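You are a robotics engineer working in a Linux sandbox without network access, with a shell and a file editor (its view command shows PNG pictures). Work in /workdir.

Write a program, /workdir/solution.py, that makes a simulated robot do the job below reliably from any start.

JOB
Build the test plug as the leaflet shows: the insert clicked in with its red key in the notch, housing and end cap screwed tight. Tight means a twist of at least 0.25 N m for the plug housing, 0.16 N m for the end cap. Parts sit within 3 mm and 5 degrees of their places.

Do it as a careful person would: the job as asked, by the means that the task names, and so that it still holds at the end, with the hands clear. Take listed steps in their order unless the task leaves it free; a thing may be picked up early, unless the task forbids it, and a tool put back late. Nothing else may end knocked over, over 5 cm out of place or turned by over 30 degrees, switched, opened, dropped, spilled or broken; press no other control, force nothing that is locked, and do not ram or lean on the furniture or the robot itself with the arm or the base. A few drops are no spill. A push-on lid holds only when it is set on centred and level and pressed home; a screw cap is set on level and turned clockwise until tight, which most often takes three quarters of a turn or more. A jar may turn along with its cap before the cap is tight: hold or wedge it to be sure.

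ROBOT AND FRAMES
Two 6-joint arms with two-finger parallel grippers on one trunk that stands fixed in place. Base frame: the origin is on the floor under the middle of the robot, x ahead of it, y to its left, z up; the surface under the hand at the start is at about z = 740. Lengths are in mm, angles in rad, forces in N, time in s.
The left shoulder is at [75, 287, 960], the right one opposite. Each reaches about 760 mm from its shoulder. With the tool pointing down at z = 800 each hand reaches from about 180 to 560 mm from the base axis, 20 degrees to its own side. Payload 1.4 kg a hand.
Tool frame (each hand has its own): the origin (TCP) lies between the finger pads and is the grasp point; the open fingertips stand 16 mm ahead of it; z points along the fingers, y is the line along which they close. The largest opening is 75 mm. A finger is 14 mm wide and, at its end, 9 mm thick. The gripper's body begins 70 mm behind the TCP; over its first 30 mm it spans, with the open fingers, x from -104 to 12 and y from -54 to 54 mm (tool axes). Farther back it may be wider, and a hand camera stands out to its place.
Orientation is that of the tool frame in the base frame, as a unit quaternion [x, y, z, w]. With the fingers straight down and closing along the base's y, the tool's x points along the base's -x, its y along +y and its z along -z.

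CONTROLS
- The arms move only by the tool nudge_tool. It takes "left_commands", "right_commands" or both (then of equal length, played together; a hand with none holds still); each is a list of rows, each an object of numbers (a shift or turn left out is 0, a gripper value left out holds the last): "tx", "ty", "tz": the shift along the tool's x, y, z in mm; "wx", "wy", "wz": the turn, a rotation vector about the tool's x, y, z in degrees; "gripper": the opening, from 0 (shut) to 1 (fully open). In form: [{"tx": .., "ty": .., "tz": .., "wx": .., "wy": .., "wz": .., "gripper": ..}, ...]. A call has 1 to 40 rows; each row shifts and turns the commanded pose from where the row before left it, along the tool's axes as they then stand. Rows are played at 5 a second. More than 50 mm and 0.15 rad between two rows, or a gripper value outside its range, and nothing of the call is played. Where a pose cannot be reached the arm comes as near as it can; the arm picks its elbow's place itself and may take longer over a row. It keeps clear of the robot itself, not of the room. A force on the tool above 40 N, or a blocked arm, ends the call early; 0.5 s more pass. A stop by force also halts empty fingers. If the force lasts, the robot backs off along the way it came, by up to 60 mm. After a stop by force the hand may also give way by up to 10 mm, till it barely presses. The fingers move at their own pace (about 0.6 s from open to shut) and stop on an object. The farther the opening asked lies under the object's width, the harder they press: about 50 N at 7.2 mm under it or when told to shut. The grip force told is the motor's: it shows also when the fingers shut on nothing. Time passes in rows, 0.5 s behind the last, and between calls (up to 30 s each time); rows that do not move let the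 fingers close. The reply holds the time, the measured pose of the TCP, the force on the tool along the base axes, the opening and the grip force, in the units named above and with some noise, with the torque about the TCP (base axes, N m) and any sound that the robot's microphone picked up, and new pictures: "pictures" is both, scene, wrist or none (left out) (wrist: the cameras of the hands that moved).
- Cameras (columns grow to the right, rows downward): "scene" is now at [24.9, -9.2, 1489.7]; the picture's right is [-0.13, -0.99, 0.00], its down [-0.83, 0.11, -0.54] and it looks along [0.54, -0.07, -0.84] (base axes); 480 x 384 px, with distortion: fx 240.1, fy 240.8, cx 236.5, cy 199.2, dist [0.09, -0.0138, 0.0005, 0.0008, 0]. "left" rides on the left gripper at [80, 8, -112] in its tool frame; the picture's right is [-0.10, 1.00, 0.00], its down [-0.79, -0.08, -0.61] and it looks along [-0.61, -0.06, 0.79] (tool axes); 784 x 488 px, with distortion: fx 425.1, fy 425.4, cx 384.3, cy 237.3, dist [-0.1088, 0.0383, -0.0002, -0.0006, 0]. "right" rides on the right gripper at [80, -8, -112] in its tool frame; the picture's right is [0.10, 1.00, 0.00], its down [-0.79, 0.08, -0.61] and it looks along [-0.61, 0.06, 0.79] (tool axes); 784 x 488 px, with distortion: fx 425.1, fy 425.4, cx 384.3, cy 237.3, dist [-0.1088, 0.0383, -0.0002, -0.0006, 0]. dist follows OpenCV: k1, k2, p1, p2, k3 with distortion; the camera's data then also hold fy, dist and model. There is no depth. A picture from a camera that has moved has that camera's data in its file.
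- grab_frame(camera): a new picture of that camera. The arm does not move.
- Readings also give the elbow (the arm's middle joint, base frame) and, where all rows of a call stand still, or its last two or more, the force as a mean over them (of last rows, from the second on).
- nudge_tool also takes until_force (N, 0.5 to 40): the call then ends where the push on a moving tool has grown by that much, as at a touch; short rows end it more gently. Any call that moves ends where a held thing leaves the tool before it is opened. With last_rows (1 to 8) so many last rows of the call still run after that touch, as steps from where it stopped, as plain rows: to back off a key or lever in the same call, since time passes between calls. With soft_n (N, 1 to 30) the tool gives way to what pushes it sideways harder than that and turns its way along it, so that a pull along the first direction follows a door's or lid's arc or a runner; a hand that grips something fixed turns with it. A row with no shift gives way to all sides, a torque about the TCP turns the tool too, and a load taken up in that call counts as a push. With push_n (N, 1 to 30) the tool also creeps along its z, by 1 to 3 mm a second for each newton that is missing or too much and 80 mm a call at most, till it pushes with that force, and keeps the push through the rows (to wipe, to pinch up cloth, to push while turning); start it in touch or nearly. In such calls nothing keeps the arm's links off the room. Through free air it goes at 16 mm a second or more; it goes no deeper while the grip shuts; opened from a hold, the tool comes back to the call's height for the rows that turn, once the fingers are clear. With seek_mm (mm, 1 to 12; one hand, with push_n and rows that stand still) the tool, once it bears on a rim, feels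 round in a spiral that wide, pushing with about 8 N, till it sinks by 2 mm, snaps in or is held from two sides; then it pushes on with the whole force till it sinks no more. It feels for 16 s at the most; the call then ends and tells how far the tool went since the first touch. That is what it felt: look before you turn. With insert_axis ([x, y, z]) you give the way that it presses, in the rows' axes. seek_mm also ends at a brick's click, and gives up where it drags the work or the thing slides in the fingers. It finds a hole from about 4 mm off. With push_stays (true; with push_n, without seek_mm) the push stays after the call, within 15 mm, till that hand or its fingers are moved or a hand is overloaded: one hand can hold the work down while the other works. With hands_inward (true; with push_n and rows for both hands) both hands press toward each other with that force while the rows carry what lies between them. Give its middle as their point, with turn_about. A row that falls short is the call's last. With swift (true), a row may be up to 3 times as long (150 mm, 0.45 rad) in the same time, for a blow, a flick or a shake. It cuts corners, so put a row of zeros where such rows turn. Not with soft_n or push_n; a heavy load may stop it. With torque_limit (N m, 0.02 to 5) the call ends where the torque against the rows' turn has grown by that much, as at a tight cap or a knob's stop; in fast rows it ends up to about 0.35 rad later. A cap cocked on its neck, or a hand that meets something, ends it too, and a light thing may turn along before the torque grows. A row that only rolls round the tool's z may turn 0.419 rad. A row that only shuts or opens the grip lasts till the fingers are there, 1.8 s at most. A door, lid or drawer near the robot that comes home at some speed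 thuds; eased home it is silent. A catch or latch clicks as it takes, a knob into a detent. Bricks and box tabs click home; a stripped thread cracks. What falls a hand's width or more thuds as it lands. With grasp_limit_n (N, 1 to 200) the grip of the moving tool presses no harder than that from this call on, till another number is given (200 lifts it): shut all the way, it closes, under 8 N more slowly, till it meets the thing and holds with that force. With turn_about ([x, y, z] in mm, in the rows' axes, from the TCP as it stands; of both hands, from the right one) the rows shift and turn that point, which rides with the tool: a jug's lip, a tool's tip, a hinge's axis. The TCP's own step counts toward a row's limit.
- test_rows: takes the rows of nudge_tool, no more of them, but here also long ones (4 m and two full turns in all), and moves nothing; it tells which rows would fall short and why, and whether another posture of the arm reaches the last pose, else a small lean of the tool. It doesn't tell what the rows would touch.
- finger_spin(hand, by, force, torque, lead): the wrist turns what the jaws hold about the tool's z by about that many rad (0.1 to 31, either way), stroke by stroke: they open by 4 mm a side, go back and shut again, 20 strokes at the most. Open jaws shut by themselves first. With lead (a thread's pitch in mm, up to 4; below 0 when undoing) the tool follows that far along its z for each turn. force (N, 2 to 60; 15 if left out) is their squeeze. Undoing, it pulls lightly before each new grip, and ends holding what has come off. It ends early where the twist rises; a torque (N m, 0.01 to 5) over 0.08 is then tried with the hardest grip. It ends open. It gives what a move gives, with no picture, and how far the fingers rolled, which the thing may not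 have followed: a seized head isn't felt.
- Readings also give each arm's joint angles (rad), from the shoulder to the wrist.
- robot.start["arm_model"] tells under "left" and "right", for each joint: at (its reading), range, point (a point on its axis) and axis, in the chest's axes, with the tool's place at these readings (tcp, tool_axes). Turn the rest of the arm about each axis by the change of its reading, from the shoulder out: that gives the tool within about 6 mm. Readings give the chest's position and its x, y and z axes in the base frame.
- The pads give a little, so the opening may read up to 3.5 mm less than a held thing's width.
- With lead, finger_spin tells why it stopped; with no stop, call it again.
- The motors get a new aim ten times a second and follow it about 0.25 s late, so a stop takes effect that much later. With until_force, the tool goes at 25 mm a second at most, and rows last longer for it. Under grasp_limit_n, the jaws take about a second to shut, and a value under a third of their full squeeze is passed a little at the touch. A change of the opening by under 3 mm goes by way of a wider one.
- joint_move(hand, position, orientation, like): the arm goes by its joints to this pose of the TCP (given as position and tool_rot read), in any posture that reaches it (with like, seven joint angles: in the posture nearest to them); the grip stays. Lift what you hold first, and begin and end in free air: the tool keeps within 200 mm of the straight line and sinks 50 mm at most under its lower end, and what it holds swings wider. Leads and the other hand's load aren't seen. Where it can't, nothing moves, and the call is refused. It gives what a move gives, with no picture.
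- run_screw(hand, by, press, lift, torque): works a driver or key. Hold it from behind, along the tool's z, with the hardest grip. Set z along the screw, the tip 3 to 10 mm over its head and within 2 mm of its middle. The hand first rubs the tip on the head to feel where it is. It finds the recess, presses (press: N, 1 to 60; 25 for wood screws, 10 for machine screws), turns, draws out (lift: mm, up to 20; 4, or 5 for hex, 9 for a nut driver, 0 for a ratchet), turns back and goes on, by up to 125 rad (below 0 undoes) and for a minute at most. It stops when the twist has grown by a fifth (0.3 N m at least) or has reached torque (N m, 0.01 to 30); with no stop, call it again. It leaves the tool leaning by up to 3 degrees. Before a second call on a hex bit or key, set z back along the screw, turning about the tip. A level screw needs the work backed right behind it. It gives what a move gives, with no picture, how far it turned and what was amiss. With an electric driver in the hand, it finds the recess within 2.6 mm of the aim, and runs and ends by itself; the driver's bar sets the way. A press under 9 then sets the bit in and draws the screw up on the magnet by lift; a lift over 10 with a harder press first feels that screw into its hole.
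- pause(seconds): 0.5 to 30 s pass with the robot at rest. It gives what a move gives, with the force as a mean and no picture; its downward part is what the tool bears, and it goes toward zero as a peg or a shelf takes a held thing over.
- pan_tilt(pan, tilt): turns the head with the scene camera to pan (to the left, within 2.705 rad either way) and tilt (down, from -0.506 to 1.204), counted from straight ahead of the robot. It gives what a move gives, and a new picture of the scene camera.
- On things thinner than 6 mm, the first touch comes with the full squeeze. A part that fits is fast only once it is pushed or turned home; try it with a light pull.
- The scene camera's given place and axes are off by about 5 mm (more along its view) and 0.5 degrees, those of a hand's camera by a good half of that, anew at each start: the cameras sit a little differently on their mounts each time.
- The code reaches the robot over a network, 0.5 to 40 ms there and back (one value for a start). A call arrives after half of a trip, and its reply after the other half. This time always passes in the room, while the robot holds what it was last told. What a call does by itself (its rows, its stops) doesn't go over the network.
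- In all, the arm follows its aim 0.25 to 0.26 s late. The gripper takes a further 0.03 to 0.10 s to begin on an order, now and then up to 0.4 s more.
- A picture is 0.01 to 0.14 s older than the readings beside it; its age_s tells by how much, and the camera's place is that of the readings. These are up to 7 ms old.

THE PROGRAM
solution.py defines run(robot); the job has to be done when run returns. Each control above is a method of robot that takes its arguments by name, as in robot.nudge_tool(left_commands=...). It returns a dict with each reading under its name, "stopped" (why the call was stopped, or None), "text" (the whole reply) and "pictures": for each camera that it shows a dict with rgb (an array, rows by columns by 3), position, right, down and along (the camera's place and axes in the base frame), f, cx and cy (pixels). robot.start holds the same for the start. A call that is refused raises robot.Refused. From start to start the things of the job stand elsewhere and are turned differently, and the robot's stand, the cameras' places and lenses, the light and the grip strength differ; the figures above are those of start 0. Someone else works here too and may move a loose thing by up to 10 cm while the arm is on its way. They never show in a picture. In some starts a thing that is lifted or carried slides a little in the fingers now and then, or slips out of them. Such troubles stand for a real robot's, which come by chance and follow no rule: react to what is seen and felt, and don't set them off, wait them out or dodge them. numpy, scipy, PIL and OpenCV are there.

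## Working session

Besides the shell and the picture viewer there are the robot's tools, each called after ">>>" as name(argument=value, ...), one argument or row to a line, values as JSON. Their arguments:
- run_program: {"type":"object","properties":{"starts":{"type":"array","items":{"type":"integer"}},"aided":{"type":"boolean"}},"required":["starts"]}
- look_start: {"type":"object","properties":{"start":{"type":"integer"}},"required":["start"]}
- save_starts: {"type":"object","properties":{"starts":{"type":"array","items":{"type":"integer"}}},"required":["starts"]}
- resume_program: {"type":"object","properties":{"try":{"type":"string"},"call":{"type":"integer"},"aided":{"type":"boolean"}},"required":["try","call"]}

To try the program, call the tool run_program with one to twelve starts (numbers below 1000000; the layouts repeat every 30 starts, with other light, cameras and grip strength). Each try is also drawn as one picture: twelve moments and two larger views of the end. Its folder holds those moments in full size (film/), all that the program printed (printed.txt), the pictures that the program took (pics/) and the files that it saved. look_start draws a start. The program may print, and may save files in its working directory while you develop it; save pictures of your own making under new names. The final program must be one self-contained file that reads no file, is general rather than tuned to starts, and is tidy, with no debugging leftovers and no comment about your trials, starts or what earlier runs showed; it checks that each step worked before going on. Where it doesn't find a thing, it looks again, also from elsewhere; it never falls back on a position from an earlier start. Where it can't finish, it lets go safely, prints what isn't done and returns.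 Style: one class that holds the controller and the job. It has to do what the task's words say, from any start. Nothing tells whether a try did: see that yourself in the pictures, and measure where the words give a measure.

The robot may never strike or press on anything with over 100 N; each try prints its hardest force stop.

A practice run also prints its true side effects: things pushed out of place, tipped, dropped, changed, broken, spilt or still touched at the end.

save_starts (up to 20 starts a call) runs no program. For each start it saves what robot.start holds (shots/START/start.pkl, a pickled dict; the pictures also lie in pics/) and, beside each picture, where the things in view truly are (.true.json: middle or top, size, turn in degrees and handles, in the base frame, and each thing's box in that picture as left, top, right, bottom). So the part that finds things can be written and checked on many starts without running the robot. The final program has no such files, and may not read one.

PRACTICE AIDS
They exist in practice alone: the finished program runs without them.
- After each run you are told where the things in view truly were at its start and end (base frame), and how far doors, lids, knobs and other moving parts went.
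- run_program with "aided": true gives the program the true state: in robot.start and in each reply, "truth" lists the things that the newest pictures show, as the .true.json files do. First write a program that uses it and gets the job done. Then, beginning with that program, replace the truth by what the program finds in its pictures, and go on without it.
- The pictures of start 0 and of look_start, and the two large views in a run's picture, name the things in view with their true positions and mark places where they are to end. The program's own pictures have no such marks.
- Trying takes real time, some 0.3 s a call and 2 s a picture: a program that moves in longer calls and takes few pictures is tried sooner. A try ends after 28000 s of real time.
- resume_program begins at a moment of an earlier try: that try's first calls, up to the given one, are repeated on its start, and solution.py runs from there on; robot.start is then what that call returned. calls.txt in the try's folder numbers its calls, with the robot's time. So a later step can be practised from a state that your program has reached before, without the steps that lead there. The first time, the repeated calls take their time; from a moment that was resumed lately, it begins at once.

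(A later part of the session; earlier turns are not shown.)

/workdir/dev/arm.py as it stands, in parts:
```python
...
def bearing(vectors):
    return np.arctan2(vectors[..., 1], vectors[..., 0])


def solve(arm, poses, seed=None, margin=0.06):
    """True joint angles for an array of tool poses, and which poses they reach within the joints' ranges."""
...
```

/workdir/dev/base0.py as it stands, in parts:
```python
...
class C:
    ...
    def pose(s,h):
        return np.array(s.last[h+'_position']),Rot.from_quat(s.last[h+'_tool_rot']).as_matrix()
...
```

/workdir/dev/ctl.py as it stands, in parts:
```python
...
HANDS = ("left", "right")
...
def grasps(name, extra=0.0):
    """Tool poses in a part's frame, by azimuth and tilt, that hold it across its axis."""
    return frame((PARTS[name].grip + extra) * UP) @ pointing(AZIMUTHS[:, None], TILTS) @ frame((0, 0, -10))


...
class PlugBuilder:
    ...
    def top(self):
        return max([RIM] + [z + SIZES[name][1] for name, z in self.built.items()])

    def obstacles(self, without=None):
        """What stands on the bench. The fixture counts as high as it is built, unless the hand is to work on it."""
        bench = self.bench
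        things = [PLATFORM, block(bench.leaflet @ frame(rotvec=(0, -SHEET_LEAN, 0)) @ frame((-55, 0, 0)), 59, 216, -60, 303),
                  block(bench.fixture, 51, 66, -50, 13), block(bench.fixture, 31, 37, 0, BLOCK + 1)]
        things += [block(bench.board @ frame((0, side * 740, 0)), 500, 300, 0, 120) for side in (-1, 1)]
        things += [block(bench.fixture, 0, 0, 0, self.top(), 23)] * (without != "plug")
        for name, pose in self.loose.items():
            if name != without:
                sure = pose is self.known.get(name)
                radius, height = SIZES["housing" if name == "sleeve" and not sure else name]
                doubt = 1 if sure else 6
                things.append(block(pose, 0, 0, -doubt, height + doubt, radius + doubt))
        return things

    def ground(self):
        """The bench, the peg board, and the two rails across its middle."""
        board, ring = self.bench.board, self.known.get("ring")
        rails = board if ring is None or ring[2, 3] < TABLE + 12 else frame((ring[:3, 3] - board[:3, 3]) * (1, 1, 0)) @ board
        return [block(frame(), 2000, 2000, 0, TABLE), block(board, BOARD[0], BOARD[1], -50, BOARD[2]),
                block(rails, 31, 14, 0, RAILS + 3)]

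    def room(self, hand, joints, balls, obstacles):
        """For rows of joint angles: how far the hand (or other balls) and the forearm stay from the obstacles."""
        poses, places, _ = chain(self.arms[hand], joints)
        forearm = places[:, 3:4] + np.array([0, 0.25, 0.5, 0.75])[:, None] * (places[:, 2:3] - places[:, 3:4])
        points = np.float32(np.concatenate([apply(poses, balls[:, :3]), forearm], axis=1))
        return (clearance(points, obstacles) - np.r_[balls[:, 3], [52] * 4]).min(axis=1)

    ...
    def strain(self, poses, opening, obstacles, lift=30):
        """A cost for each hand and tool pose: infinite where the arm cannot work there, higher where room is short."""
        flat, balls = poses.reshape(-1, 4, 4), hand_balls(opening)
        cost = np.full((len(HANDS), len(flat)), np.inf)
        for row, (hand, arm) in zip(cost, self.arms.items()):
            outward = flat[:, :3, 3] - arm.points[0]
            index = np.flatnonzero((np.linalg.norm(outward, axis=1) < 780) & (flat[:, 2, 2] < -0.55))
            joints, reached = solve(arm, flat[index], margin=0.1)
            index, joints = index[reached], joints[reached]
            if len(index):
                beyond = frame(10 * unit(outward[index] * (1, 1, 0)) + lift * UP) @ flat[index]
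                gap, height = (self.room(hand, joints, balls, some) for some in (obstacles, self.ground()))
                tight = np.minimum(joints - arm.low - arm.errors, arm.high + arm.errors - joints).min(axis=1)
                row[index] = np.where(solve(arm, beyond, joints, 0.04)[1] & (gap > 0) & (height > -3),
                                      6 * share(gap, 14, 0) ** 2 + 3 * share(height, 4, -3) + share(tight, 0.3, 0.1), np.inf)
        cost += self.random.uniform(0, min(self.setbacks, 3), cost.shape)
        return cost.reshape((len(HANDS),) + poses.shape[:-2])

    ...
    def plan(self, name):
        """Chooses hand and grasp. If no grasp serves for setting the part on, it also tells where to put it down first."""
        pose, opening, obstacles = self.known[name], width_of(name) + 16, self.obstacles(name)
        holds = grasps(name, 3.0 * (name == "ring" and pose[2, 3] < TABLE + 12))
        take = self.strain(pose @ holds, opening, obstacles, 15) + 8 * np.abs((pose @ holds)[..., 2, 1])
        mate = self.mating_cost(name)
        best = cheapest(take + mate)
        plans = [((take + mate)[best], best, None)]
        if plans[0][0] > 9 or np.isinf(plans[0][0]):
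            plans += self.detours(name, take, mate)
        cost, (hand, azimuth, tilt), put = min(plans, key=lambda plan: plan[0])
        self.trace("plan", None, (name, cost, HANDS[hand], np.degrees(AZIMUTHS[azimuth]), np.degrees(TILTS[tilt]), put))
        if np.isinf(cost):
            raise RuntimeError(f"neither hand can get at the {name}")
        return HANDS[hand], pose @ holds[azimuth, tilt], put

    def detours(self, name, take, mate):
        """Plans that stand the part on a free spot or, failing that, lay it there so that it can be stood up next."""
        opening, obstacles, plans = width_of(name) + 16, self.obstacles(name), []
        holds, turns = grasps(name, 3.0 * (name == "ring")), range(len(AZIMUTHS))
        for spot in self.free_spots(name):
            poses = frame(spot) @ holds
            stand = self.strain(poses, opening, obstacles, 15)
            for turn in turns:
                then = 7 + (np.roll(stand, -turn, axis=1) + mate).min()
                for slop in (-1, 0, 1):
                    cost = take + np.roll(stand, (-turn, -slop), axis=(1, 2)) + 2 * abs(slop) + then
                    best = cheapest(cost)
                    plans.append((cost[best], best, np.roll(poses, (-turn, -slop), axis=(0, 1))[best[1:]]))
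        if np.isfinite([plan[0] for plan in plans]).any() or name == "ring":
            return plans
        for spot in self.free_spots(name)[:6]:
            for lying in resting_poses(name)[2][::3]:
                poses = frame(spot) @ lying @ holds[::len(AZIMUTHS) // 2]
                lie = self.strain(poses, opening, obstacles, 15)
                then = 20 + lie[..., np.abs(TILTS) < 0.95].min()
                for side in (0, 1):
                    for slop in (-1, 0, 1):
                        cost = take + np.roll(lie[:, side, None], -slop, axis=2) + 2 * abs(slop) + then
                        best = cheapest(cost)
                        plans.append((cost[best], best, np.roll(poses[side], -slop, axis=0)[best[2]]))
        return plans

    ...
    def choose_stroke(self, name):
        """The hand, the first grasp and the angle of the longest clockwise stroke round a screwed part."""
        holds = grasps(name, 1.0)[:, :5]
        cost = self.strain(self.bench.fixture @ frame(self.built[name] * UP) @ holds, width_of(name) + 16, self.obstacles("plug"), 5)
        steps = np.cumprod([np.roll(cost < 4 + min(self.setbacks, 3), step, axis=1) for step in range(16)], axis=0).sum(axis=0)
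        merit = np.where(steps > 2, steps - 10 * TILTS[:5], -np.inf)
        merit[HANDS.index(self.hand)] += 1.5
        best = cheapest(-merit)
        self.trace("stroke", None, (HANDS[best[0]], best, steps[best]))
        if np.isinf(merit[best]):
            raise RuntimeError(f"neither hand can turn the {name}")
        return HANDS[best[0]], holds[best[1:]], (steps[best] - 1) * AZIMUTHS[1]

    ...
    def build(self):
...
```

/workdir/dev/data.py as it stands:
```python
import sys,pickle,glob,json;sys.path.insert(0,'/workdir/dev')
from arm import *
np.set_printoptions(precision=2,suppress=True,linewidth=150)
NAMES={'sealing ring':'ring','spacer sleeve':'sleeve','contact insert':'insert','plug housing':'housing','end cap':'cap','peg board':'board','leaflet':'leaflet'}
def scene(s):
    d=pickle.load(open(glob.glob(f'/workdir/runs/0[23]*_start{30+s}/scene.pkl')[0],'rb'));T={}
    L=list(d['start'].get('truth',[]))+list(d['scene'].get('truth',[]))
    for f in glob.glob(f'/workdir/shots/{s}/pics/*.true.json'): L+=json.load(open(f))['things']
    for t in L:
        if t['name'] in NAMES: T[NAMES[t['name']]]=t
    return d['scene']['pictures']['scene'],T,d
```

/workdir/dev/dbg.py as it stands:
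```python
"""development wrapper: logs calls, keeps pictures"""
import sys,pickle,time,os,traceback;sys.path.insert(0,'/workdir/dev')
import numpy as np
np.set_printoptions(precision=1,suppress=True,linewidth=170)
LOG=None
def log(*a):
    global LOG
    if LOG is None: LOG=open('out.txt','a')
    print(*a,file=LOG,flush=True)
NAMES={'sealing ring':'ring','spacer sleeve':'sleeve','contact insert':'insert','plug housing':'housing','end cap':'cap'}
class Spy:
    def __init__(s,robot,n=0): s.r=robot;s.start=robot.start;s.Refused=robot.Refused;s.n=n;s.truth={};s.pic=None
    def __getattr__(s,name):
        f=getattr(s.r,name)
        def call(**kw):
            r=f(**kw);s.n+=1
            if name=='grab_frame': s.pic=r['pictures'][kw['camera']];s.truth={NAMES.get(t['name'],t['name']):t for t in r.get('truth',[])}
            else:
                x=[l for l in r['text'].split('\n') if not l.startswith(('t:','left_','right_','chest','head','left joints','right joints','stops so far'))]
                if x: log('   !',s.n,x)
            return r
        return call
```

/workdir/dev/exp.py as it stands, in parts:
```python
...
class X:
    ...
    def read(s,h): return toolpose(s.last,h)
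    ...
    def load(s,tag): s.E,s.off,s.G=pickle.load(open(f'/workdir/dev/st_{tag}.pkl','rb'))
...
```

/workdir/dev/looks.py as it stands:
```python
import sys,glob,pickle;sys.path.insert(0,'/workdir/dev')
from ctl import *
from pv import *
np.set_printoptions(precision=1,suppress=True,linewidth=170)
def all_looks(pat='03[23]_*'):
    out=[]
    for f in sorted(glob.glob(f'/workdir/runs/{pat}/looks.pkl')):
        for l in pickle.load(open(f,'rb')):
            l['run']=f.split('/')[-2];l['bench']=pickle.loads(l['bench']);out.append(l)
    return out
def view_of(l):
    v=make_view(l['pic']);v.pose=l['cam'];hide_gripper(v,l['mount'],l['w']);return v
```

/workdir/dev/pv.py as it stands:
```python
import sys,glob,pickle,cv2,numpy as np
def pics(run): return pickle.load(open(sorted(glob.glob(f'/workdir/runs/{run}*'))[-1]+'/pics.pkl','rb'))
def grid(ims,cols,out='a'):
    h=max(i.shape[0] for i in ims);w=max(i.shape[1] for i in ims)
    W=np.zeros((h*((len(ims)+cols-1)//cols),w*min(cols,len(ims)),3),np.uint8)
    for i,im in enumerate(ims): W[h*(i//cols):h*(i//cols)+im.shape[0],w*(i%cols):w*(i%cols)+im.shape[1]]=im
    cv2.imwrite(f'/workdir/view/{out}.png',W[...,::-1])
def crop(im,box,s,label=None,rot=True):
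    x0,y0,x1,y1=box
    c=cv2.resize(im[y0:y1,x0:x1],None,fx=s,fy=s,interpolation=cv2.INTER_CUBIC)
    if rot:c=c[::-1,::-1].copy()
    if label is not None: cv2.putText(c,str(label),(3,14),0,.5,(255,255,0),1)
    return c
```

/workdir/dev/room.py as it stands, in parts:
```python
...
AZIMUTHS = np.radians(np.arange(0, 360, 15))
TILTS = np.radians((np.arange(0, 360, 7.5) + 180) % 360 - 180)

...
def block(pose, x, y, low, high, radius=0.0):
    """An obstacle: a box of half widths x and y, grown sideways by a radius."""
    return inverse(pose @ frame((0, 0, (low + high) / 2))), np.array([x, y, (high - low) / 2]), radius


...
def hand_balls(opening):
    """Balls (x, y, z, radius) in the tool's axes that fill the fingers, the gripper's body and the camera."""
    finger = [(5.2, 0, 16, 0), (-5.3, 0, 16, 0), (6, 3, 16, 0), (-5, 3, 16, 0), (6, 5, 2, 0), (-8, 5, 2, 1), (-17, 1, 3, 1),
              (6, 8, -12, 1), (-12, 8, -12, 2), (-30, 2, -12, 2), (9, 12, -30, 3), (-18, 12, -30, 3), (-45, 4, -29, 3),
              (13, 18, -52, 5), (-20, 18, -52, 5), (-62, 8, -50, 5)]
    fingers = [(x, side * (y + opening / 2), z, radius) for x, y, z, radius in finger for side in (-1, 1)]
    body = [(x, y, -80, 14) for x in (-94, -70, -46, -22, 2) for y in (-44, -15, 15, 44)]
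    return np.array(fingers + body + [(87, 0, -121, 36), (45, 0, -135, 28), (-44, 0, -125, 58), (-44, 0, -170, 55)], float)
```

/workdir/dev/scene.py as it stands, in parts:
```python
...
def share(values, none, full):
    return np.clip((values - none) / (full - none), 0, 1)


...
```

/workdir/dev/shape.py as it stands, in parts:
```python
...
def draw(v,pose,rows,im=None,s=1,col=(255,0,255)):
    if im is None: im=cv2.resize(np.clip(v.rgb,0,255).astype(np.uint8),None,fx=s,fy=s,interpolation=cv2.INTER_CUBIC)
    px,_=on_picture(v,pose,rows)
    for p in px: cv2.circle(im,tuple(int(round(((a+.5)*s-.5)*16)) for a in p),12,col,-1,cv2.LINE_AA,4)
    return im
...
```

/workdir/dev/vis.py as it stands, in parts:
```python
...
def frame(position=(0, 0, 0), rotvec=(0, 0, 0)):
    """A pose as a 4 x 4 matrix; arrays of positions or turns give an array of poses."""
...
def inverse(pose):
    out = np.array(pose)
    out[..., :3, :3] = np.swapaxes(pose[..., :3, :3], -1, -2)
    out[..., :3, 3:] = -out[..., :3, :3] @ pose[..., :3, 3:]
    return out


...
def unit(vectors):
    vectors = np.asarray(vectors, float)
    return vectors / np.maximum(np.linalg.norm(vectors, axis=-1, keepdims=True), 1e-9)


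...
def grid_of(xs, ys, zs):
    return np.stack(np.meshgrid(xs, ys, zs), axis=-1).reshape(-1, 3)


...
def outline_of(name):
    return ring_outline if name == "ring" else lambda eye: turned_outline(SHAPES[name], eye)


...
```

```bash
cd /workdir && python3 - <<'EOF'
s=open('dev/room.py').read()
s=s.replace("TILTS = np.radians((np.arange(0, 360, 7.5) + 180) % 360 - 180)","TILTS = np.radians((np.arange(0, 360, 5) + 180) % 360 - 180)")
s=s.replace("return np.array(fingers + body + [(87, 0, -121, 36), (45, 0, -135, 28), (-44, 0, -125, 58), (-44, 0, -170, 55)], float)",
"""camera = [(80, -8, -112, 15), (80, 8, -112, 15), (55, 0, -116, 18), (28, 0, -120, 20)]
    return np.array(fingers + body + camera + [(-44, 0, -125, 58), (-44, 0, -170, 55)], float)""")
open('dev/room.py','w').write(s)
s=open('dev/ctl.py').read()
s=s.replace('''                  block(bench.fixture, 51, 66, -50, 13), block(bench.fixture, 31, 37, 0, BLOCK + 1)]''','''                  block(bench.fixture, 31, 37, 0, BLOCK + 1), block(bench.fixture, 41, 30, 0, 27)]''')
s=s.replace('''        things += [block(bench.fixture, 0, 0, 0, self.top(), 23)] * (without != "plug")
''','''        if without != "plug":
            things += [block(bench.fixture, 0, 0, 0, min(self.top(), top), radius) for radius, top in ((22, 98), (18, 140))]
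''')
s=s.replace('''        """The bench, the peg board, and the two rails across its middle."""''','''        """The bench, the fixture's plate and its bolts, the peg board and the rails across its middle."""''')
s=s.replace('''                block(rails, 31, 14, 0, RAILS + 3)]''','''                block(rails, 31, 15, 0, RAILS + 3), block(self.bench.fixture, 52, 67, -50, PLATE + 2)
                ] + [block(self.bench.fixture @ frame(bolt), 0, 0, 0, 16, 9) for bolt in grid_of((-38, 38), (-53, 53), [0])]''')
s=s.replace("(flat[:, 2, 2] < -0.55))","(flat[:, 2, 2] < -0.56))")
s=s.replace('''                beyond = frame(10 * unit(outward[index] * (1, 1, 0)) + lift * UP) @ flat[index]
''','''                spare = [solve(arm, frame(further * unit(outward[index] * (1, 1, 0)) + lift * UP) @ flat[index], joints, 0.04)[1]
                         for further in (3, 18)]
''')
s=s.replace('''                row[index] = np.where(solve(arm, beyond, joints, 0.04)[1] & (gap > 0) & (height > -3),
                                      6 * share(gap, 14, 0) ** 2 + 3 * share(height, 4, -3) + share(tight, 0.3, 0.1), np.inf)''','''                row[index] = np.where(spare[0] & (gap > 0) & (height > -3), 3 * ~spare[1] + 6 * share(gap, 14, 0) ** 2
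                                      + 4 * share(height, 4, -3) + share(tight, 0.3, 0.1), np.inf)''')
s=s.replace("for slop in (-1, 0, 1):\n                    cost = take + np.roll(stand, (-turn, -slop), axis=(1, 2)) + 2 * abs(slop) + then","for slop in range(-2, 3):\n                    cost = take + np.roll(stand, (-turn, -slop), axis=(1, 2)) + 1.5 * abs(slop) + then")
s=s.replace("for slop in (-1, 0, 1):\n                        cost = take + np.roll(lie[:, side, None], -slop, axis=2) + 2 * abs(slop) + then","for slop in range(-2, 3):\n                        cost = take + np.roll(lie[:, side, None], -slop, axis=2) + 1.5 * abs(slop) + then")
s=s.replace("holds = grasps(name, 1.0)[:, :5]","holds = grasps(name, 1.0)[:, :7]").replace("steps - 10 * TILTS[:5]","steps - 10 * TILTS[:7]")
s=s.replace("take = self.strain(pose @ holds, opening, obstacles, 15) + 8 * np.abs((pose @ holds)[..., 2, 1])","poses = pose @ holds\n        take = self.strain(poses, opening, obstacles, 15) + 8 * np.abs(poses[..., 2, 1]) + 4 * (1 + poses[..., 2, 2])")
s=s.replace("return HANDS[hand], pose @ holds[azimuth, tilt], put","return HANDS[hand], poses[azimuth, tilt], put")
open('dev/ctl.py','w').write(s)
EOF
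python3 dev/tplan.py $(seq 0 14) > /tmp/p1 2>&1 & python3 dev/tplan.py $(seq 15 29) > /tmp/p2 2>&1; wait; cat /tmp/p1 /tmp/p2 | sed 's/ | [rishc] [0-2] [lr] t0//g; s/ | ([lr] t0 n1[56])//g'
```

```text
0 r 9 r t30 | i 7 l t30 | s 1 l t-5 | h 2 l t-15 | (l t2 n15) | c 7 r t30 | (l t3 n11) 7s
1 r -0 r t0 6s
2 r -0 l t0 | i 8 r t50 PUT | s 10 l t15 | h -0 l t0 | c -0 l t0 20s
3 r -0 r t0 7s
4 r -0 r t0 | i 1 r t5 | s 1 r t-5 | h -0 l t0 7s
5 r 0 r t0 | i 3 r t25 | s 2 r t20 | h -0 r t0 7s
6 r 0 r t0 | i 8 l t30 PUT | s -0 l t0 | (l t1 n15) 15s
7 r 2 r t20 | i 2 r t20 | s 8 l t50 PUT | h -0 l t0 | c 2 r t-10 14s
8 r 1 r t-5 | i 11 l t-50 PUT | s 2 r t-15 | h 2 r t-10 | c 1 l t-5 14s
9 r 0 r t0 | i 8 r t55 PUT | s -0 r t0 | h 8 r t45 PUT 20s
10 r 0 r t0 | c 7 l t30 7s
11 r 2 l t15 | i 4 r t30 | s 7 r t30 6s
12 r 0 r t0 | i 4 l t20 | s 2 r t15 | h -0 r t0 7s
13 r -0 r t0 | h 9 l t55 PUT | c -0 r t0 13s
14 r 4 l t30 | i 8 l t40 PUT | s 4 r t30 | h -0 l t0 | c 4 l t30 10s
15 r 0 r t0 | i 3 l t25 | s 7 r t30 7s
16 r -0 r t0 | i 2 l t-5 | s -0 r t0 | (l t1 n16) | (l t1 n16) 6s
17 r 0 r t0 | i 2 r t15 | s 2 r t20 | c 12 r t55 PUT 14s
18 r 4 l t30 | i -0 l t0 | h 3 l t25 | c 7 r t30 7s
19 r 4 l t30 | s 3 l t25 | h 2 l t-10 | c -0 l t0 7s
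20 r 2 l t20 | i 8 l t35 PUT | s 2 l t-10 | h -0 l t0 | c 1 l t-10 14s
21 r 2 r t15 | s -0 r t0 | c -0 r t0 7s
22 r -0 l t0 | i 22 l t115 PUT | s -0 l t0 | h 8 r t40 PUT | (l t1 n16) | c 5 l t-15 | (l t1 n16) 32s
23 r 0 r t0 | i 3 r t25 | c 3 r t25 7s
24 r 2 r t20 | i 4 l t20 | s 4 l t30 7s
25 r -0 r t0 | s -0 r t0 | c 3 r t-15 7s
26 r 0 r t0 | s 9 l t50 PUT | h 3 l t25 | (l t1 n16) | (l t1 n16) 13s
27 r 0 r t0 | i 3 l t25 | h -0 r t0 | c 5 r t20 7s
28 r 7 r t30 | i 2 r t20 | s 2 r t-15 | (l t1 n15) | c 9 r t50 PUT | (l t1 n15) 13s
29 r 2 r t20 | i -0 l t0 | s 2 l t15 | h 8 l t50 PUT | c 6 l t-15 11s
```

```bash
cd /workdir && cat > dev/full.py <<'EOF'
from dbg import *
from ctl import *
from shape import draw
np.set_printoptions(precision=1,suppress=True,linewidth=170)
def lean(P): return np.degrees(P[:2,2])
class Dev(PlugBuilder):
    last=None;line_=''
    def trace(s,tag,view,x,outline=None):
        n=s.robot.n
        if view is not None:
            if view.rgb is not s.last: s.last=view.rgb;s.im=None
            if outline: fits=[(x.pose,outline)];s.line_+=' f%.2f/%.2f'%(x.score,x.share)
            else:
                fits=[(inverse(view.pose)@r.pose,outline_of(k)) for k,r in x.items()]
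                if tag=='held': s.line_+=''.join(' h%.2f/%.2f'%(r.score,r.share) for r in x.values())
                else:
                    log(n,tag,s.hand[0],*['%s %.2f/%.2f %s %s'%(k[0],r.score,r.share,r.pose[:3,3],lean(r.pose)) for k,r in x.items()],s.line_);s.line_=''
            for P,ol in fits: s.im=draw(view,P,ol(inverse(P)[:3,3]),s.im,2)
            if s.im is not None: cv2.imwrite('ov%03d.jpg'%n,s.im[::-1,::-1,::-1],[cv2.IMWRITE_JPEG_QUALITY,80])
        elif tag=='measure':
            log(n,'   at',x[:3,3],lean(x),'spin %.1f'%np.degrees(bearing(x[:3,0])) if s.held and s.held.name=='insert' else '',s.line_,'G',s.held.pose[:3,3] if s.held else '');s.line_=''
        elif tag=='plan': log(n,tag,x[0],'%.1f'%x[1],x[2],'az %.0f tilt %.0f'%x[3:5],'' if x[5] is None else ('PUT',x[5][:3,3]))
        else: log(n,tag,*(np.round(a,2).tolist() if isinstance(a,(float,np.floating,list)) else a for a in (x if isinstance(x,tuple) else (x,))))
    def keep(s,tag):
        d={k:v for k,v in vars(s).items() if k not in('robot','last','im','reading')};pickle.dump((s.robot.n,d),open(f'state_{tag}.pkl','wb'))
    def install(s,name):
        log('==',name,'call',s.robot.n,'t %.0f'%s.reading['t'],'setbacks',s.setbacks)
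        if not s.setbacks: s.keep(name)
        super().install(name)
    def screw(s,name):
        s.keep(name+'_screw');log('== screw call',s.robot.n,'t %.0f'%s.reading['t']);super().screw(name)
def run(robot):
    t=time.time();b=Dev(Spy(robot))
    try: b.build()
    except Exception: log(traceback.format_exc());print('CRASH')
    log('END t %.0f real %.0f'%(b.reading['t'],time.time()-t))
def resumed(robot,run_dir,tag):
    n,d=pickle.load(open(f'/workdir/runs/{run_dir}/state_{tag}.pkl','rb'));b=Dev.__new__(Dev);vars(b).update(d);b.robot=Spy(robot,n);b.reading=robot.start;return b
EOF
cat > solution.py <<'EOF'
import sys;sys.path.insert(0,'/workdir/dev')
from full import run
EOF
```

```text
(no output)
```

>>> run_program(
  starts=[1,3],
  aided=true,
)

```text
start 1: the program ran to its end; ended at 643 s after 371 calls; force stops 0; side effects: none; picture: runs/036_start1/film.png
truly, at the start (base frame, mm): sealing ring middle [422.0, -170.0, 757.0], turned -137.0 degrees; spacer sleeve middle [245.0, -207.0, 751.0], turned -64.0 degrees; contact insert middle [398.0, 104.0, 765.0], turned -14.0 degrees; plug housing middle [493.0, -42.0, 776.0], turned -113.0 degrees; end cap middle [337.0, -300.0, 755.0], turned -128.0 degrees; leaflet middle [500.0, -370.0, 873.0], turned -138.0 degrees; peg board middle [422.0, -170.0, 747.0], turned -137.0 degrees
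truly, at the end (base frame, mm): spacer sleeve middle [319.0, -35.0, 841.0], turned -154.0 degrees; plug housing middle [318.0, -35.0, 837.0], turned -94.0 degrees; end cap middle [318.0, -35.0, 866.0], turned 125.0 degrees; terminal block middle [216.0, -721.0, 753.0], turned -140.0 degrees; bench bin middle [247.0, -757.0, 782.0], turned -135.0 degrees; leaflet middle [500.0, -370.0, 873.0], turned -138.0 degrees; terminal block middle [279.0, -793.0, 753.0], turned -130.0 degrees

start 3: the program ran to its end; ended at 1183 s after 998 calls; force stops 1, the hardest at 40 N; side effects: plug sleeve is still touched; picture: runs/036_start3/film.png
truly, at the start (base frame, mm): sealing ring middle [466.0, -116.0, 757.0], turned -131.0 degrees; spacer sleeve middle [285.0, -68.0, 751.0], turned -63.0 degrees; contact insert middle [501.0, -46.0, 771.0], turned 85.0 degrees; plug housing middle [508.0, 21.0, 774.0], turned -126.0 degrees; end cap middle [375.0, -260.0, 754.0], turned 100.0 degrees; peg board middle [466.0, -116.0, 747.0], turned -131.0 degrees; leaflet middle [658.0, -241.0, 873.0], turned -132.0 degrees
truly, at the end (base frame, mm): sealing ring middle [353.0, 0.0, 804.0], turned 4.0 degrees; spacer sleeve middle [441.0, 76.0, 813.0], turned -117.0 degrees; contact insert middle [353.0, 1.0, 817.0], turned -137.0 degrees; plug housing middle [432.0, 54.0, 771.0], turned 3.0 degrees; end cap middle [375.0, -261.0, 754.0], turned 99.0 degrees; peg board middle [467.0, -117.0, 747.0], turned -131.0 degrees; terminal block middle [251.0, -685.0, 753.0], turned -140.0 degrees; bench bin middle [283.0, -721.0, 782.0], turned -135.0 degrees; leaflet middle [658.0, -241.0, 873.0], turned -132.0 degrees; terminal block middle [315.0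, -757.0, 753.0], turned -130.0 degrees
CRASH
```

```bash
cd /workdir && cut -c1-150 runs/036_start1/out.txt | head -150
```

```text
== ring call 3 t 8 setbacks 0
12 examine housing l h 0.85/1.00 [503.2 -43.7 746.9] [-11.   11.4] s 0.51/1.00 [518.9 -36.1 745.8] [18.6  5.1]  f0.85/0.98 f0.83/0.98 f0.87/0.92
14 examine sleeve l h 0.38/0.94 [ 281.8 -246.4  761. ] [-28.9  49.5] s 0.80/1.00 [ 247.  -209.3  741.8] [-0.   0.3] 
23 examine ring r r 0.65/1.00 [ 415.4 -178.5  752.8] [-0.5  1.2]  f0.83/0.92 f0.78/0.95 f0.85/0.90
23 plan ring 0.0 right az 120 tilt 0 
25 pick ring r r 0.60/1.00 [ 416.6 -174.7  753.4] [ 0.2 -0.6] 
27 pick ring r r 0.64/1.00 [ 416.  -174.5  754.1] [-0.2  0.2] 
29 pick ring r r 0.62/1.00 [ 415.5 -175.8  753.4] [-0.1 -0.3] 
33    at [-2.7 -3.9 97.3] [ 2.8 -2.1]   h0.76/0.84 f0.89/0.61 G [ 0.7 -0.2 11.5]
35    at [ 2.8  1.6 76.1] [ 0.8 -1.9]   h0.69/0.84 f0.91/0.56 G [ 1.  -0.1 11.2]
37    at [ 1.6  0.1 76.3] [-0.1 -1. ]   h0.76/0.84 f0.91/0.56 G [ 1.2 -0.2 10.8]
39    at [ 0.1  0.7 77.6] [-0.1 -0.9]   h0.75/0.84 f0.91/0.56 G [ 1.2 -0.2 10.6]
41    at [-0.4 -2.5 75.1] [-0.4 -0.3]   h0.77/0.84 f0.90/0.56 G [ 1.2 -0.2 10.6]
43    at [-0.2  0.8 81. ] [-1.  -1.2]   h0.77/0.84 f0.91/0.56 G [ 1.4 -0.3 10.3]
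45    at [-0.7 -0.9 81.9] [-0.4  0.1]   h0.77/0.84 f0.91/0.56 G [ 1.5 -0.2 10.2]
47    at [-0.9 -0.4 80.4] [-0.5  0.2]   h0.78/0.84 f0.91/0.56 G [ 1.5 -0.3 10.1]
49    at [-0.   0.4 79. ] [-0.1  0.1]   h0.77/0.84 f0.90/0.56 G [ 1.6 -0.3 10. ]
51    at [-0.  -2.  75.8] [-0.2  0.4]   h0.79/0.84 f0.91/0.56 G [ 1.5 -0.2 10.2]
53    at [ 0.7  2.4 78.9] [-0.6 -0.9]   h0.70/0.84 f0.91/0.57 G [ 1.6 -0.3 10.1]
55    at [-0.9 -1.7 80.8] [0.  0.5]   h0.78/0.84 f0.91/0.55 G [ 1.6 -0.2 10.1]
57    at [ 0.   0.2 78.6] [0.  0.5]   h0.77/0.84 f0.91/0.56 G [ 1.7 -0.3 10. ]
59    at [-0.3 -2.4 76.1] [-0.1  1. ]   h0.79/0.84 f0.91/0.56 G [ 1.6 -0.2 10.1]
61    at [ 0.2  0.4 81.3] [-0.1 -0.1]   h0.80/0.84 f0.91/0.56 G [ 1.6 -0.2 10.1]
63    at [ 0.4  0.2 81.5] [-0.2 -0. ]   h0.78/0.84 f0.91/0.56 G [ 1.7 -0.3 10. ]
65    at [ 0.1 -0.6 81.4] [-0.1  0.2]   h0.77/0.84 f0.91/0.56 G [ 1.6 -0.2 10.2]
67    at [-0.  -2.7 81.1] [-0.5  0.8]   h0.77/0.84 f0.90/0.56 G [ 1.7 -0.3  9.9]
69    at [-0.6 -0.9 77.7] [-0.  0.]   h0.77/0.84 f0.91/0.56 G [ 1.7 -0.3 10. ]
71    at [ 0.4 -0.1 77. ] [0.6 0. ]   h0.77/0.84 f0.91/0.56 G [ 1.7 -0.3 10. ]
73    at [ 0.5  0.2 68.1] [ 0.  -0.2]   h0.54/0.84 f0.90/0.59 G [ 1.2 -0.1 10.7]
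77 inspect r r 0.50/1.00 [314.4 -35.9 801.6] [0.1 0.2]  f0.90/0.69
77    at [ 0.3  0.1 58.8] [ 0.1 -0.2]   G 
== insert call 77 t 117 setbacks 0
81 examine insert r i 0.75/1.00 [398.  104.1 740.3] [-0.4  0. ] 
81 plan insert 0.0 left az 135 tilt 0 
84 pick insert l i 0.53/1.00 [397.5 107.  731.3] [0.6 0.2] 
86 pick insert l i 0.50/1.00 [400.  109.5 728.4] [ 0.6 -0.1] 
88 pick insert l i 0.50/1.00 [401.7 110.4 727.7] [-0.6 -0.2] 
92    at [-1.3 -2.9 90.6] [0.5 1.1] spin 18.5  h0.49/0.77 f0.89/0.63 G [ 1.4  0.6 47. ]
94    at [ 3.1 -3.7 73.6] [-1.6  0.8] spin 0.3  h0.50/0.77 f0.90/0.63 G [ 1.5  0.7 47. ]
96    at [ 0.3 -2.3 75.9] [-0.3  2.4] spin -3.1  h0.52/0.75 f0.89/0.65 G [ 2.   1.  46.9]
98    at [ 1.6  4.4 75.7] [0.  0.3] spin -1.1  h0.49/0.74 f0.87/0.70 G [ 1.5  0.7 47.2]
100    at [-0.8  3.1 77.2] [ 0.3 -0.2] spin -0.2  h0.48/0.75 f0.87/0.69 G [ 1.5  0.7 47.3]
102    at [-1.   0.1 77. ] [ 0.3 -0.3] spin 0.2  h0.51/0.76 f0.89/0.66 G [ 1.4  0.7 47.4]
104    at [-0.3 -0.  77. ] [ 0.3 -0.3] spin -0.3  h0.50/0.76 f0.89/0.64 G [ 1.4  0.7 47.4]
106    at [-0.7 -0.1 59.6] [ 0.5 -0.4] spin 0.2  h0.50/0.75 f0.90/0.62 G [ 1.4  0.7 47.7]
108    at [-0.8 -0.4 60. ] [ 0.5 -0.3] spin 0.7  h0.50/0.76 f0.90/0.62 G [ 1.5  0.7 47.4]
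111    at [-0.8 -1.3 59.9] [1.  0.2] spin 3.7  h0.52/0.76 f0.89/0.62 G [ 1.6  0.8 47.4]
114    at [-0.4 -1.4 60.2] [ 0.2 -0.1] spin -3.0  h0.48/0.75 f0.89/0.64 G [ 1.5  0.7 47.2]
117    at [-1.7 -4.5 60.6] [1.3 1.1] spin 7.1  h0.47/0.75 f0.89/0.63 G [ 2.1  1.  46.6]
120    at [-0.4 -3.5 60. ] [0.2 0.6] spin -7.1  h0.49/0.75 f0.89/0.64 G [ 1.9  0.9 47.1]
123    at [-2.3 -6.5 59.7] [1.5 1. ] spin 11.9  h0.51/0.76 f0.88/0.63 G [ 1.3  0.7 47.4]
126    at [-0.7 -4.3 59.5] [ 0.5 -0.1] spin -10.7  h0.48/0.76 f0.88/0.65 G [ 1.4  0.7 47.5]
129    at [-2.8 -7.8 59.7] [1.9 0.9] spin 15.8  h0.49/0.75 f0.89/0.62 G [ 1.1  0.6 47.5]
132    at [-0.6 -3.7 59.3] [ 0.6 -0.5] spin -14.5  h0.49/0.76 f0.88/0.65 G [ 1.3  0.7 47.6]
135    at [-4.5 -8.2 59.5] [2.2 1.1] spin 19.4  h0.50/0.75 f0.88/0.63 G [ 1.1  0.7 47.9]
135 ERROR the insert's key did not find the notch
== insert call 143 t 202 setbacks 1
147 examine insert l i 0.71/1.00 [ 240.5 -114.6  741.3] [0.1 0.3]  h0.51/0.76
147 plan insert 0.6 left az 135 tilt 0 
149 pick insert l i 0.60/1.00 [ 240.4 -114.8  739.3] [ 0.1 -1.9] 
151 pick insert l i 0.56/1.00 [ 240.7 -117.   737.5] [-0.4 -1.7] 
153 pick insert l i 0.72/1.00 [ 240.6 -114.8  742.5] [0.3 0.4] 
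160    at [ 1.1  1.1 90.9] [0.2 0.2] spin 0.1  h0.68/0.69 f0.87/0.64 G [ 1.2  0.  41.7]
162    at [ 0.1  1.  80.6] [ 0.7 -0.4] spin -0.4  h0.66/0.69 f0.87/0.63 G [ 1.2  0.  41.6]
164    at [-1.6  1.4 79.5] [ 0.4 -0.3] spin -0.1  h0.68/0.69 f0.88/0.63 G [ 1.3  0.  41.6]
166    at [ 0.7 -0.1 76.5] [ 0.2 -0.5] spin -0.1  h0.66/0.69 f0.88/0.59 G [ 1.2  0.  41.6]
168    at [-5.6  3.6 50.4] [ 3.4 -1.6] spin 9.0  h0.42/0.72 h0.58/0.73 f0.88/0.60 G [-5.3  1.2 47.7]
170    at [-5.5  3.6 44. ] [ 3.1 -1.4] spin 9.4  h0.48/0.73 f0.88/0.58 G [-5.2  1.2 48.1]
   ! 171 ['heard: snap']
175 inspect l i 0.52/1.00 [315.5 -41.7 788. ] [-1.   3.3]  f0.90/0.60
175    at [-4.5  3.8 45.2] [ 3.  -1.6]   G 
== sleeve call 175 t 246 setbacks 0
179 examine sleeve l h 0.44/1.00 [ 248.8 -200.7  746.6] [-15.2 -15.8] s 0.82/1.00 [ 239.4 -211.4  743. ] [0.1 0.1] 
179 plan sleeve 0.0 right az 75 tilt 0 
182 pick sleeve r s 0.73/1.00 [ 238.4 -207.7  741.1] [ 0.2 -0. ] 
184 pick sleeve r s 0.62/1.00 [ 238.  -207.4  741. ] [-0.1  0.1] 
186 pick sleeve r s 0.56/1.00 [ 237.4 -207.1  740.7] [-0.1 -0.2] 
190    at [ -1.6  -3.9 118.8] [0.2 0.9]   h0.33/0.63 h0.37/0.70 f0.84/0.71 G [ 0.3 -0.1 22.8]
192    at [ -0.    0.5 104.9] [ 0.1 -0. ]   h0.32/0.69 h0.32/0.64 f0.88/0.64 G [ 0.3 -0.1 22.8]
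194    at [ 0.7 -0.4 97.6] [ 0.5 -0.5]   h0.53/0.65 f0.89/0.60 G [ 0.1 -0.1 22.2]
196    at [ 1.4  0.2 94.6] [ 0.  -0.5]   h0.57/0.66 f0.89/0.58 G [-0.  -0.1 22.4]
198    at [ 1.5  0.7 94.2] [ 0.1 -0.5]   h0.60/0.66 f0.91/0.56 G [-0.  -0.1 22.4]
200    at [ 0.5  0.4 94.5] [-0.1  0. ]   h0.59/0.66 f0.89/0.59 G [-0.  -0.1 22.4]
202    at [ 0.3  0.4 94.6] [-0.2 -0. ]   h0.59/0.66 f0.89/0.59 G [ 0.  -0.1 22.3]
204    at [ 0.3  0.5 95.3] [-0.2  0. ]   h0.57/0.66 f0.89/0.59 G [ 0.  -0.  22.3]
207    at [-0.5 -2.9 94.3] [0.5 0.8]   h0.55/0.64 f0.88/0.60 G [ 0.1 -0.1 22.1]
209    at [ -0.2  -0.1 101.5] [0.9 0.2]   h0.49/0.64 f0.88/0.63 G [ 0.1 -0.1 22. ]
211    at [ -0.2  -0.1 101.8] [0.4 0.2]   h0.50/0.64 f0.88/0.63 G [ 0.1 -0.1 22. ]
213    at [ -0.3  -0.9 100.6] [0.3 0.5]   h0.51/0.64 f0.87/0.63 G [ 0.1 -0.1 22. ]
215    at [-0.   0.5 96.6] [-0.9 -0.2]   h0.55/0.65 f0.88/0.60 G [ 0.  -0.1 22.3]
217    at [-0.3  0.1 88.1] [-0.9  0.1]   h0.61/0.66 f0.91/0.56 G [-0.1 -0.1 22.4]
221 inspect r s 0.73/1.00 [315.1 -35.8 831. ] [-0.  0.]  f0.91/0.56
221    at [-0.1  0.  88.2] [ 0. -0.]   G 
== housing call 221 t 309 setbacks 0
225 examine housing r h 0.48/1.00 [471.3 -55.6 726.3] [-2.7  3.6] 
229 examine housing r h 0.49/0.95 [481.6 -62.6 744.4] [ 0.1 18.4] 
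233 examine housing r h 0.75/0.94 [497.2 -53.  744.9] [-10.6  12.8] 
233 plan housing 0.4 right az 180 tilt 0 
235 pick housing r h 0.73/1.00 [494.1 -53.4 745. ] [-10.4  11.9] 
237 pick housing r h 0.72/1.00 [495.4 -55.8 744.5] [-10.4  12.1] 
239 pick housing r h 0.67/1.00 [494.4 -55.1 743.9] [-10.1  12. ] 
247    at [  0.8  -1.2 129.6] [ 0.5 -0. ]   h0.72/0.82 f0.84/0.46 G [ 1.6  0.3 32.5]
249    at [  2.2  -0.9 117.7] [-0.1  0.7]   h0.71/0.82 f0.91/0.39 G [ 1.6  0.3 32.6]
251    at [  0.5  -0.8 117.5] [-0.2  0.7]   h0.69/0.82 f0.91/0.40 G [ 1.7  0.3 32.5]
253    at [-0.4 -1.8 79.1] [-0.3 -0. ]   h0.72/0.83 f0.92/0.38 G [ 1.8  0.2 32.5]
255    at [-0.2  0.6 76.8] [-0.2 -0.3]   h0.72/0.83 f0.92/0.38 G [ 1.7  0.2 32.5]
257    at [ 0.2  0.3 70.2] [-0.1 -0. ]   h0.73/0.82 f0.92/0.38 G [ 1.6  0.3 32.5]
261 inspect r h 0.77/1.00 [314.8 -35.8 812.9] [ 0.  -0.1]  f0.92/0.36
261    at [ 0.2  0.2 70.1] [-0.1  0.1]   G 
== screw call 261 t 379
261 stroke right (np.int64(1), np.int64(1), np.int64(0)) 15
267 turned 209.32 209.32 [-0.21, 0.15, 0.12]
272 turned 209.61 418.93 [-0.17, 0.28, 0.11]
277 turned 209.84 628.77 [-0.16, -0.01, 0.06]
283 turned 209.39 838.16 [0.3, -0.29, 0.1]
288 turned 209.48 1047.65 [-0.16, 0.11, 0.07]
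293 turned 209.59 1257.24 [-0.08, -0.1, 0.11]
   ! 298 ['stopped in row 27 (right hand): the torque grew by the amount asked; the commanded pose is now the measured one']
299 torque 189.29 [0.04, 0.02, 0.21]
300 torque 191.1 [0.04, 0.03, 0.33]
301 torque 192.92 [0.24, -0.33, 0.32]
302 torque 194.62 [0.16, -0.09, 0.58]
303 turned 194.26 1451.5 [0.24, -0.25, -0.12]
306 inspect r h 0.82/1.00 [315.  -35.6 806.8] [0.  0.1]  f0.74/0.95 f0.88/0.48
306    at [ 0.2 -0.1 64. ] [ 0.1 -0.1]   G 
== cap call 306 t 501 setbacks 0
310 examine cap r c 0.79/1.00 [ 326.3 -303.4  741.5] [  5.2 -14.7] 
310 plan cap 1.2 right az 135 tilt 0 
312 pick cap r c 0.78/1.00 [ 326.4 -304.   743.5] [  5.3 -15.5] 
314 pick cap r c 0.75/1.00 [ 325.9 -302.   742.8] [  5.3 -15.6] 
316 pick cap r c 0.70/1.00 [ 324.4 -301.5  742.2] [  5.3 -14.9] 
321    at [  1.5  -1.7 145.3] [0.4 1.4]   h0.76/0.57 f0.85/0.57 G [-0.8  0.1 22. ]
323    at [  1.4  -0.5 132.4] [0.5 0.1]   h0.74/0.57 f0.88/0.52 G [-0.9  0.1 22.2]
325    at [ -0.2  -0.  130.4] [ 0.2 -0.1]   h0.75/0.57 f0.88/0.52 G [-0.8  0.1 22.1]
327    at [ -0.4  -0.3 116.7] [0.3 0.5]   h0.76/0.57 f0.90/0.47 G [-0.7  0.1 21.9]
331 inspect r c 0.76/1.00 [315.2 -35.7 860.1] [-0.6 -0.2]  f0.91/0.44
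331    at [ -0.   -0.2 117.3] [0.3 0.5]   G 
== screw call 331 t 536
331 stroke right (np.int64(1), np.int64(1), np.int64(0)) 15
336 turned 210.06 210.06 [-0.47, 0.34, 0.14]
341 turned 209.44 419.5 [-0.01, -0.11, 0.1]
346 turned 209.89 629.4 [-0.27, 0.08, 0.06]
351 turned 209.82 839.22 [-0.24, 0.05, 0.05]
356 turned 209.34 1048.56 [-0.02, 0.06, 0.14]
   ! 361 ['stopped in row 6 (right hand): the torque grew by the amount asked; the commanded pose is now the measured one']
362 torque 33.04 [0.0, -0.03, 0.23]
363 torque 34.98 [0.02, 0.05, 0.26]
364 torque 37.88 [-0.06, 0.05, 0.25]
365 torque 39.21 [-0.1, 0.1, 0.4]
366 torque 41.12 [-0.23, 0.3, 0.49]
```

```bash
cd /workdir && grep -v "   at " runs/036_start3/out.txt | grep -v "pick " | cut -c1-170 | head -70; tail -8 runs/036_start3/out.txt; cat > dev/ovs.py <<'EOF'
"""ovs.py run n n n [-b x0,y0,x1,y1] [-s scale] : montage of overlays"""
from pv import *
a=sys.argv[1:];box=(480,220,1080,820);sc=.8
if '-b' in a: i=a.index('-b');box=tuple(map(int,a[i+1].split(',')));del a[i:i+2]
if '-s' in a: i=a.index('-s');sc=float(a[i+1]);del a[i:i+2]
d=sorted(glob.glob(f'/workdir/runs/{a[0]}'))[-1]
ims=[crop(cv2.imread(f'{d}/ov%03d.jpg'%int(n))[...,::-1],box,sc,n,False) for n in a[1:]]
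grid(ims,max(1,min(len(ims),int(1500/ims[0].shape[1]))))
EOF
rm -f view/a.png; python3 dev/ovs.py 036_start1 84 88 92 160 168 190
```

```text
== ring call 3 t 8 setbacks 0
12 examine housing l h 0.45/0.93 [290.2 -71.8 761.7] [39.7 41.3] s 0.82/1.00 [291.3 -71.9 741.6] [0.5 0.6]  f0.83/0.92 f0.86/1.00 f0.88/0.94
16 examine housing l h 0.58/1.00 [519.5  10.3 745.3] [-8.4 11.2] s 0.51/1.00 [509.3  -7.4 743.5] [ -4.2 -19.3] 
20 examine housing l h 0.56/1.00 [535.5  16.6 740.6] [-13.5   1.6] s 0.48/1.00 [508.7  36.2 754.3] [  4.8 -56.8] 
24 examine housing l h 0.52/0.98 [492.4  -2.3 746.7] [ -1.8 -16. ] s 0.44/0.96 [499.9 -14.1 745.2] [13.   7.1] 
28 examine housing l h 0.54/1.00 [520.   22.3 744.6] [-12.7 -14.5] s 0.48/1.00 [498.7  -4.6 742.6] [ -1.7 -21.3] 
37 examine ring r r 0.74/1.00 [ 471.5 -122.2  754.6] [-0.4  0.2]  f0.85/0.99 f0.81/0.99 f0.87/0.93
37 plan ring 0.0 right az 330 tilt 0 
85 inspect r r 0.53/1.00 [360.3  -2.3 802.7] [0.6 0.1]  f0.89/0.62
== insert call 85 t 161 setbacks 0
89 examine housing r h 0.43/1.00 [ 459.8 -100.9  754.2] [ 16.  -12.7] s 0.39/1.00 [469.9 -79.3 747.5] [ 16.  -12.5] 
93 examine housing r h 0.57/1.00 [258.7 -49.8 748.2] [-16.7  16.7] s 0.61/1.00 [288.9 -74.9 743.2] [2.1 4.9] 
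97 examine insert r i 0.71/1.00 [505.9 -51.3 746.3] [-0.2  0.5] 
97 plan insert 1.4 right az 255 tilt 0 
   ! 126 ['heard: snap']
130 inspect r i 0.61/1.00 [361.   -2.2 792.8] [-0.4 -0.1]  f0.84/0.68
== sleeve call 130 t 239 setbacks 0
134 examine sleeve r h 0.40/1.00 [269.1 -68.4 733.9] [ 0.1 -1.3] s 0.75/1.00 [290.  -69.2 739.8] [0.2 0.5] 
134 plan sleeve 0.0 left az 255 tilt 0 
351 ERROR the sleeve would not go on
== sleeve call 359 t 458 setbacks 1
363 examine housing l h 0.39/0.95 [411.  182.  761.7] [ 18.6 -54.1] s 0.84/1.00 [451.6 146.3 738.9] [1.1 0.3]  h0.72/0.62
367 examine housing l h 0.52/1.00 [380.  118.4 746.1] [ 16.2 -14. ] s 0.73/0.76 [438.9 154.  745.7] [ 2.8 -3.9] 
371 examine housing l h 0.46/0.88 [498.9  26.8 745.5] [-10.7  -9.4] s 0.41/1.00 [431.   22.  737.6] [-0.5 -2.7] 
375 examine sleeve l h 0.41/1.00 [458.9 169.5 730.8] [-0.2 -2.7] s 0.86/1.00 [451.2 147.2 738.7] [0.8 0.1] 
375 plan sleeve 0.1 left az 255 tilt 0 
624 ERROR the sleeve would not go on
== sleeve call 632 t 732 setbacks 2
636 examine housing l h 0.62/1.00 [442.7  48.3 745.8] [ 16.1 -14.3] s 0.86/1.00 [460.2  60.4 738.9] [ 0.1 -0.4]  h0.38/0.59 h0.37/0.63
640 examine housing l h 0.46/1.00 [446.7  19.1 743.6] [  2.9 -18. ] s 0.41/1.00 [425.   22.4 736.6] [ 0.2 -4.5] 
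644 examine sleeve l h 0.60/1.00 [528.4   0.9 747.1] [ 16.5 -15.7] s 0.49/1.00 [553.2  -6.9 741.4] [ -4.8 -12.9] 
648 examine sleeve l h 0.39/1.00 [482.8  46.3 747.7] [ 8.4 -9.5] s 0.75/1.00 [460.3  62.9 740.6] [0.3 0.3] 
648 plan sleeve 0.1 left az 270 tilt 0 
659 ERROR the fingers missed the sleeve
== sleeve call 661 t 801 setbacks 3
665 examine housing l h 0.54/1.00 [503.8  46.3 762.2] [ 1.6 57.2] s 0.77/1.00 [460.7  61.3 738.6] [-0.2  0. ] 
669 examine housing l h 0.62/1.00 [492.4  75.7 745.6] [ 18.7 -16.6] s 0.79/1.00 [459.3  61.1 737.2] [-0.  -1.2] 
673 examine housing l h 0.57/0.88 [444.8  97.9 746.7] [-13.8 -13.7] s 0.79/1.00 [460.   61.3 737.6] [-0.3 -1. ] 
677 examine housing l h 0.60/1.00 [521.4  42.4 748.2] [ 14.  -12.5] s 0.44/1.00 [481.8  12.5 744.3] [18.4 -6.8] 
681 examine sleeve l h 0.44/0.96 [484.2  79.2 802.6] [-0.1  1.2] s 0.84/1.00 [460.8  61.6 739.3] [-0.1  0.9] 
681 plan sleeve 0.5 left az 330 tilt 0 
692 ERROR the fingers missed the sleeve
== sleeve call 694 t 881 setbacks 4
698 examine housing l h 0.41/1.00 [467.   96.3 744.2] [ -1.5 -16.2] s 0.38/1.00 [485.7  96.2 744.3] [16.9  0.4] 
702 examine housing l h 0.57/1.00 [423.1  56.3 748.4] [ 14.9 -13.1] s 0.77/1.00 [461.6  60.5 739.2] [ 1.3 -0.9] 
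706 examine sleeve l h 0.43/1.00 [453.6  85.4 741.6] [-11.1 -10.6] s 0.72/1.00 [461.8  61.5 740.5] [-0.1  0.2] 
706 plan sleeve 0.4 left az 45 tilt 0 
938 ERROR the sleeve would not go on
== sleeve call 946 t 1114 setbacks 5
950 examine housing l h 0.58/1.00 [506.7 122.4 746.6] [ 16.6 -15.2] s 0.82/1.00 [524.7 147.6 737.6] [ 0.1 -0.8]  h0.55/0.62
954 examine sleeve l h 0.37/1.00 [511.9 179.9 745.1] [16. -1.] s 0.85/1.00 [526.5 150.5 739.8] [0.  0.1] 
954 plan sleeve 1.0 left az 315 tilt 5 
   ! 993 ['stopped in row 6 (left hand): the force on the tool passed its limit at 40 N (the readings are from after the stop); the commanded pose is now the measured one
993 ERROR the left arm was stopped: stopped in row 6 (left hand): the force on the tool passed its limit at 40 N (the readings are from after the stop); the commanded pos
   ! 998 ['stopped in row 3 (left hand): the arm was blocked (hand on something outside); the commanded pose is now the measured one']
Traceback (most recent call last):
  File "/workdir/dev/ctl.py", line 756, in build
    self.install(name)
    ~~~~~~~~~~~~^^^^^^
  File "/workdir/dev/full.py", line 29, in install
    super().install(name)
    ~~~~~~~~~~~~~~~^^^^^^
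  File "/workdir/dev/ctl.py", line 727, in install
    pressed = self.set_on(hand)
  File "/workdir/dev/ctl.py", line 607, in set_on
    self.lift(hand, part.rest - beyond - pose[2, 3], 4)
    ~~~~~~~~~^^^^^^^^^^^^^^^^^^^^^^^^^^^^^^^^^^^^^^^^^^
  File "/workdir/dev/ctl.py", line 139, in lift
    self.follow(hand, self.line(hand, raised(self.tool(hand) @ inverse(self.arms[hand].slack), height))[0], pace)
    ~~~~~~~~~~~^^^^^^^^^^^^^^^^^^^^^^^^^^^^^^^^^^^^^^^^^^^^^^^^^^^^^^^^^^^^^^^^^^^^^^^^^^^^^^^^^^^^^^^^^^^^^^^^^^
  File "/workdir/dev/ctl.py", line 109, in follow
    self.send(hand, rows + [{}] * rest, **options)
    ~~~~~~~~~^^^^^^^^^^^^^^^^^^^^^^^^^^^^^^^^^^^^^
  File "/workdir/dev/ctl.py", line 92, in send
    raise RuntimeError(f"the {hand} arm was stopped: {self.reading['stopped']}")
RuntimeError: the left arm was stopped: stopped in row 3 (left hand): the arm was blocked (hand on something outside); the commanded pose is now the measured one

END t 1183 real 1634
```

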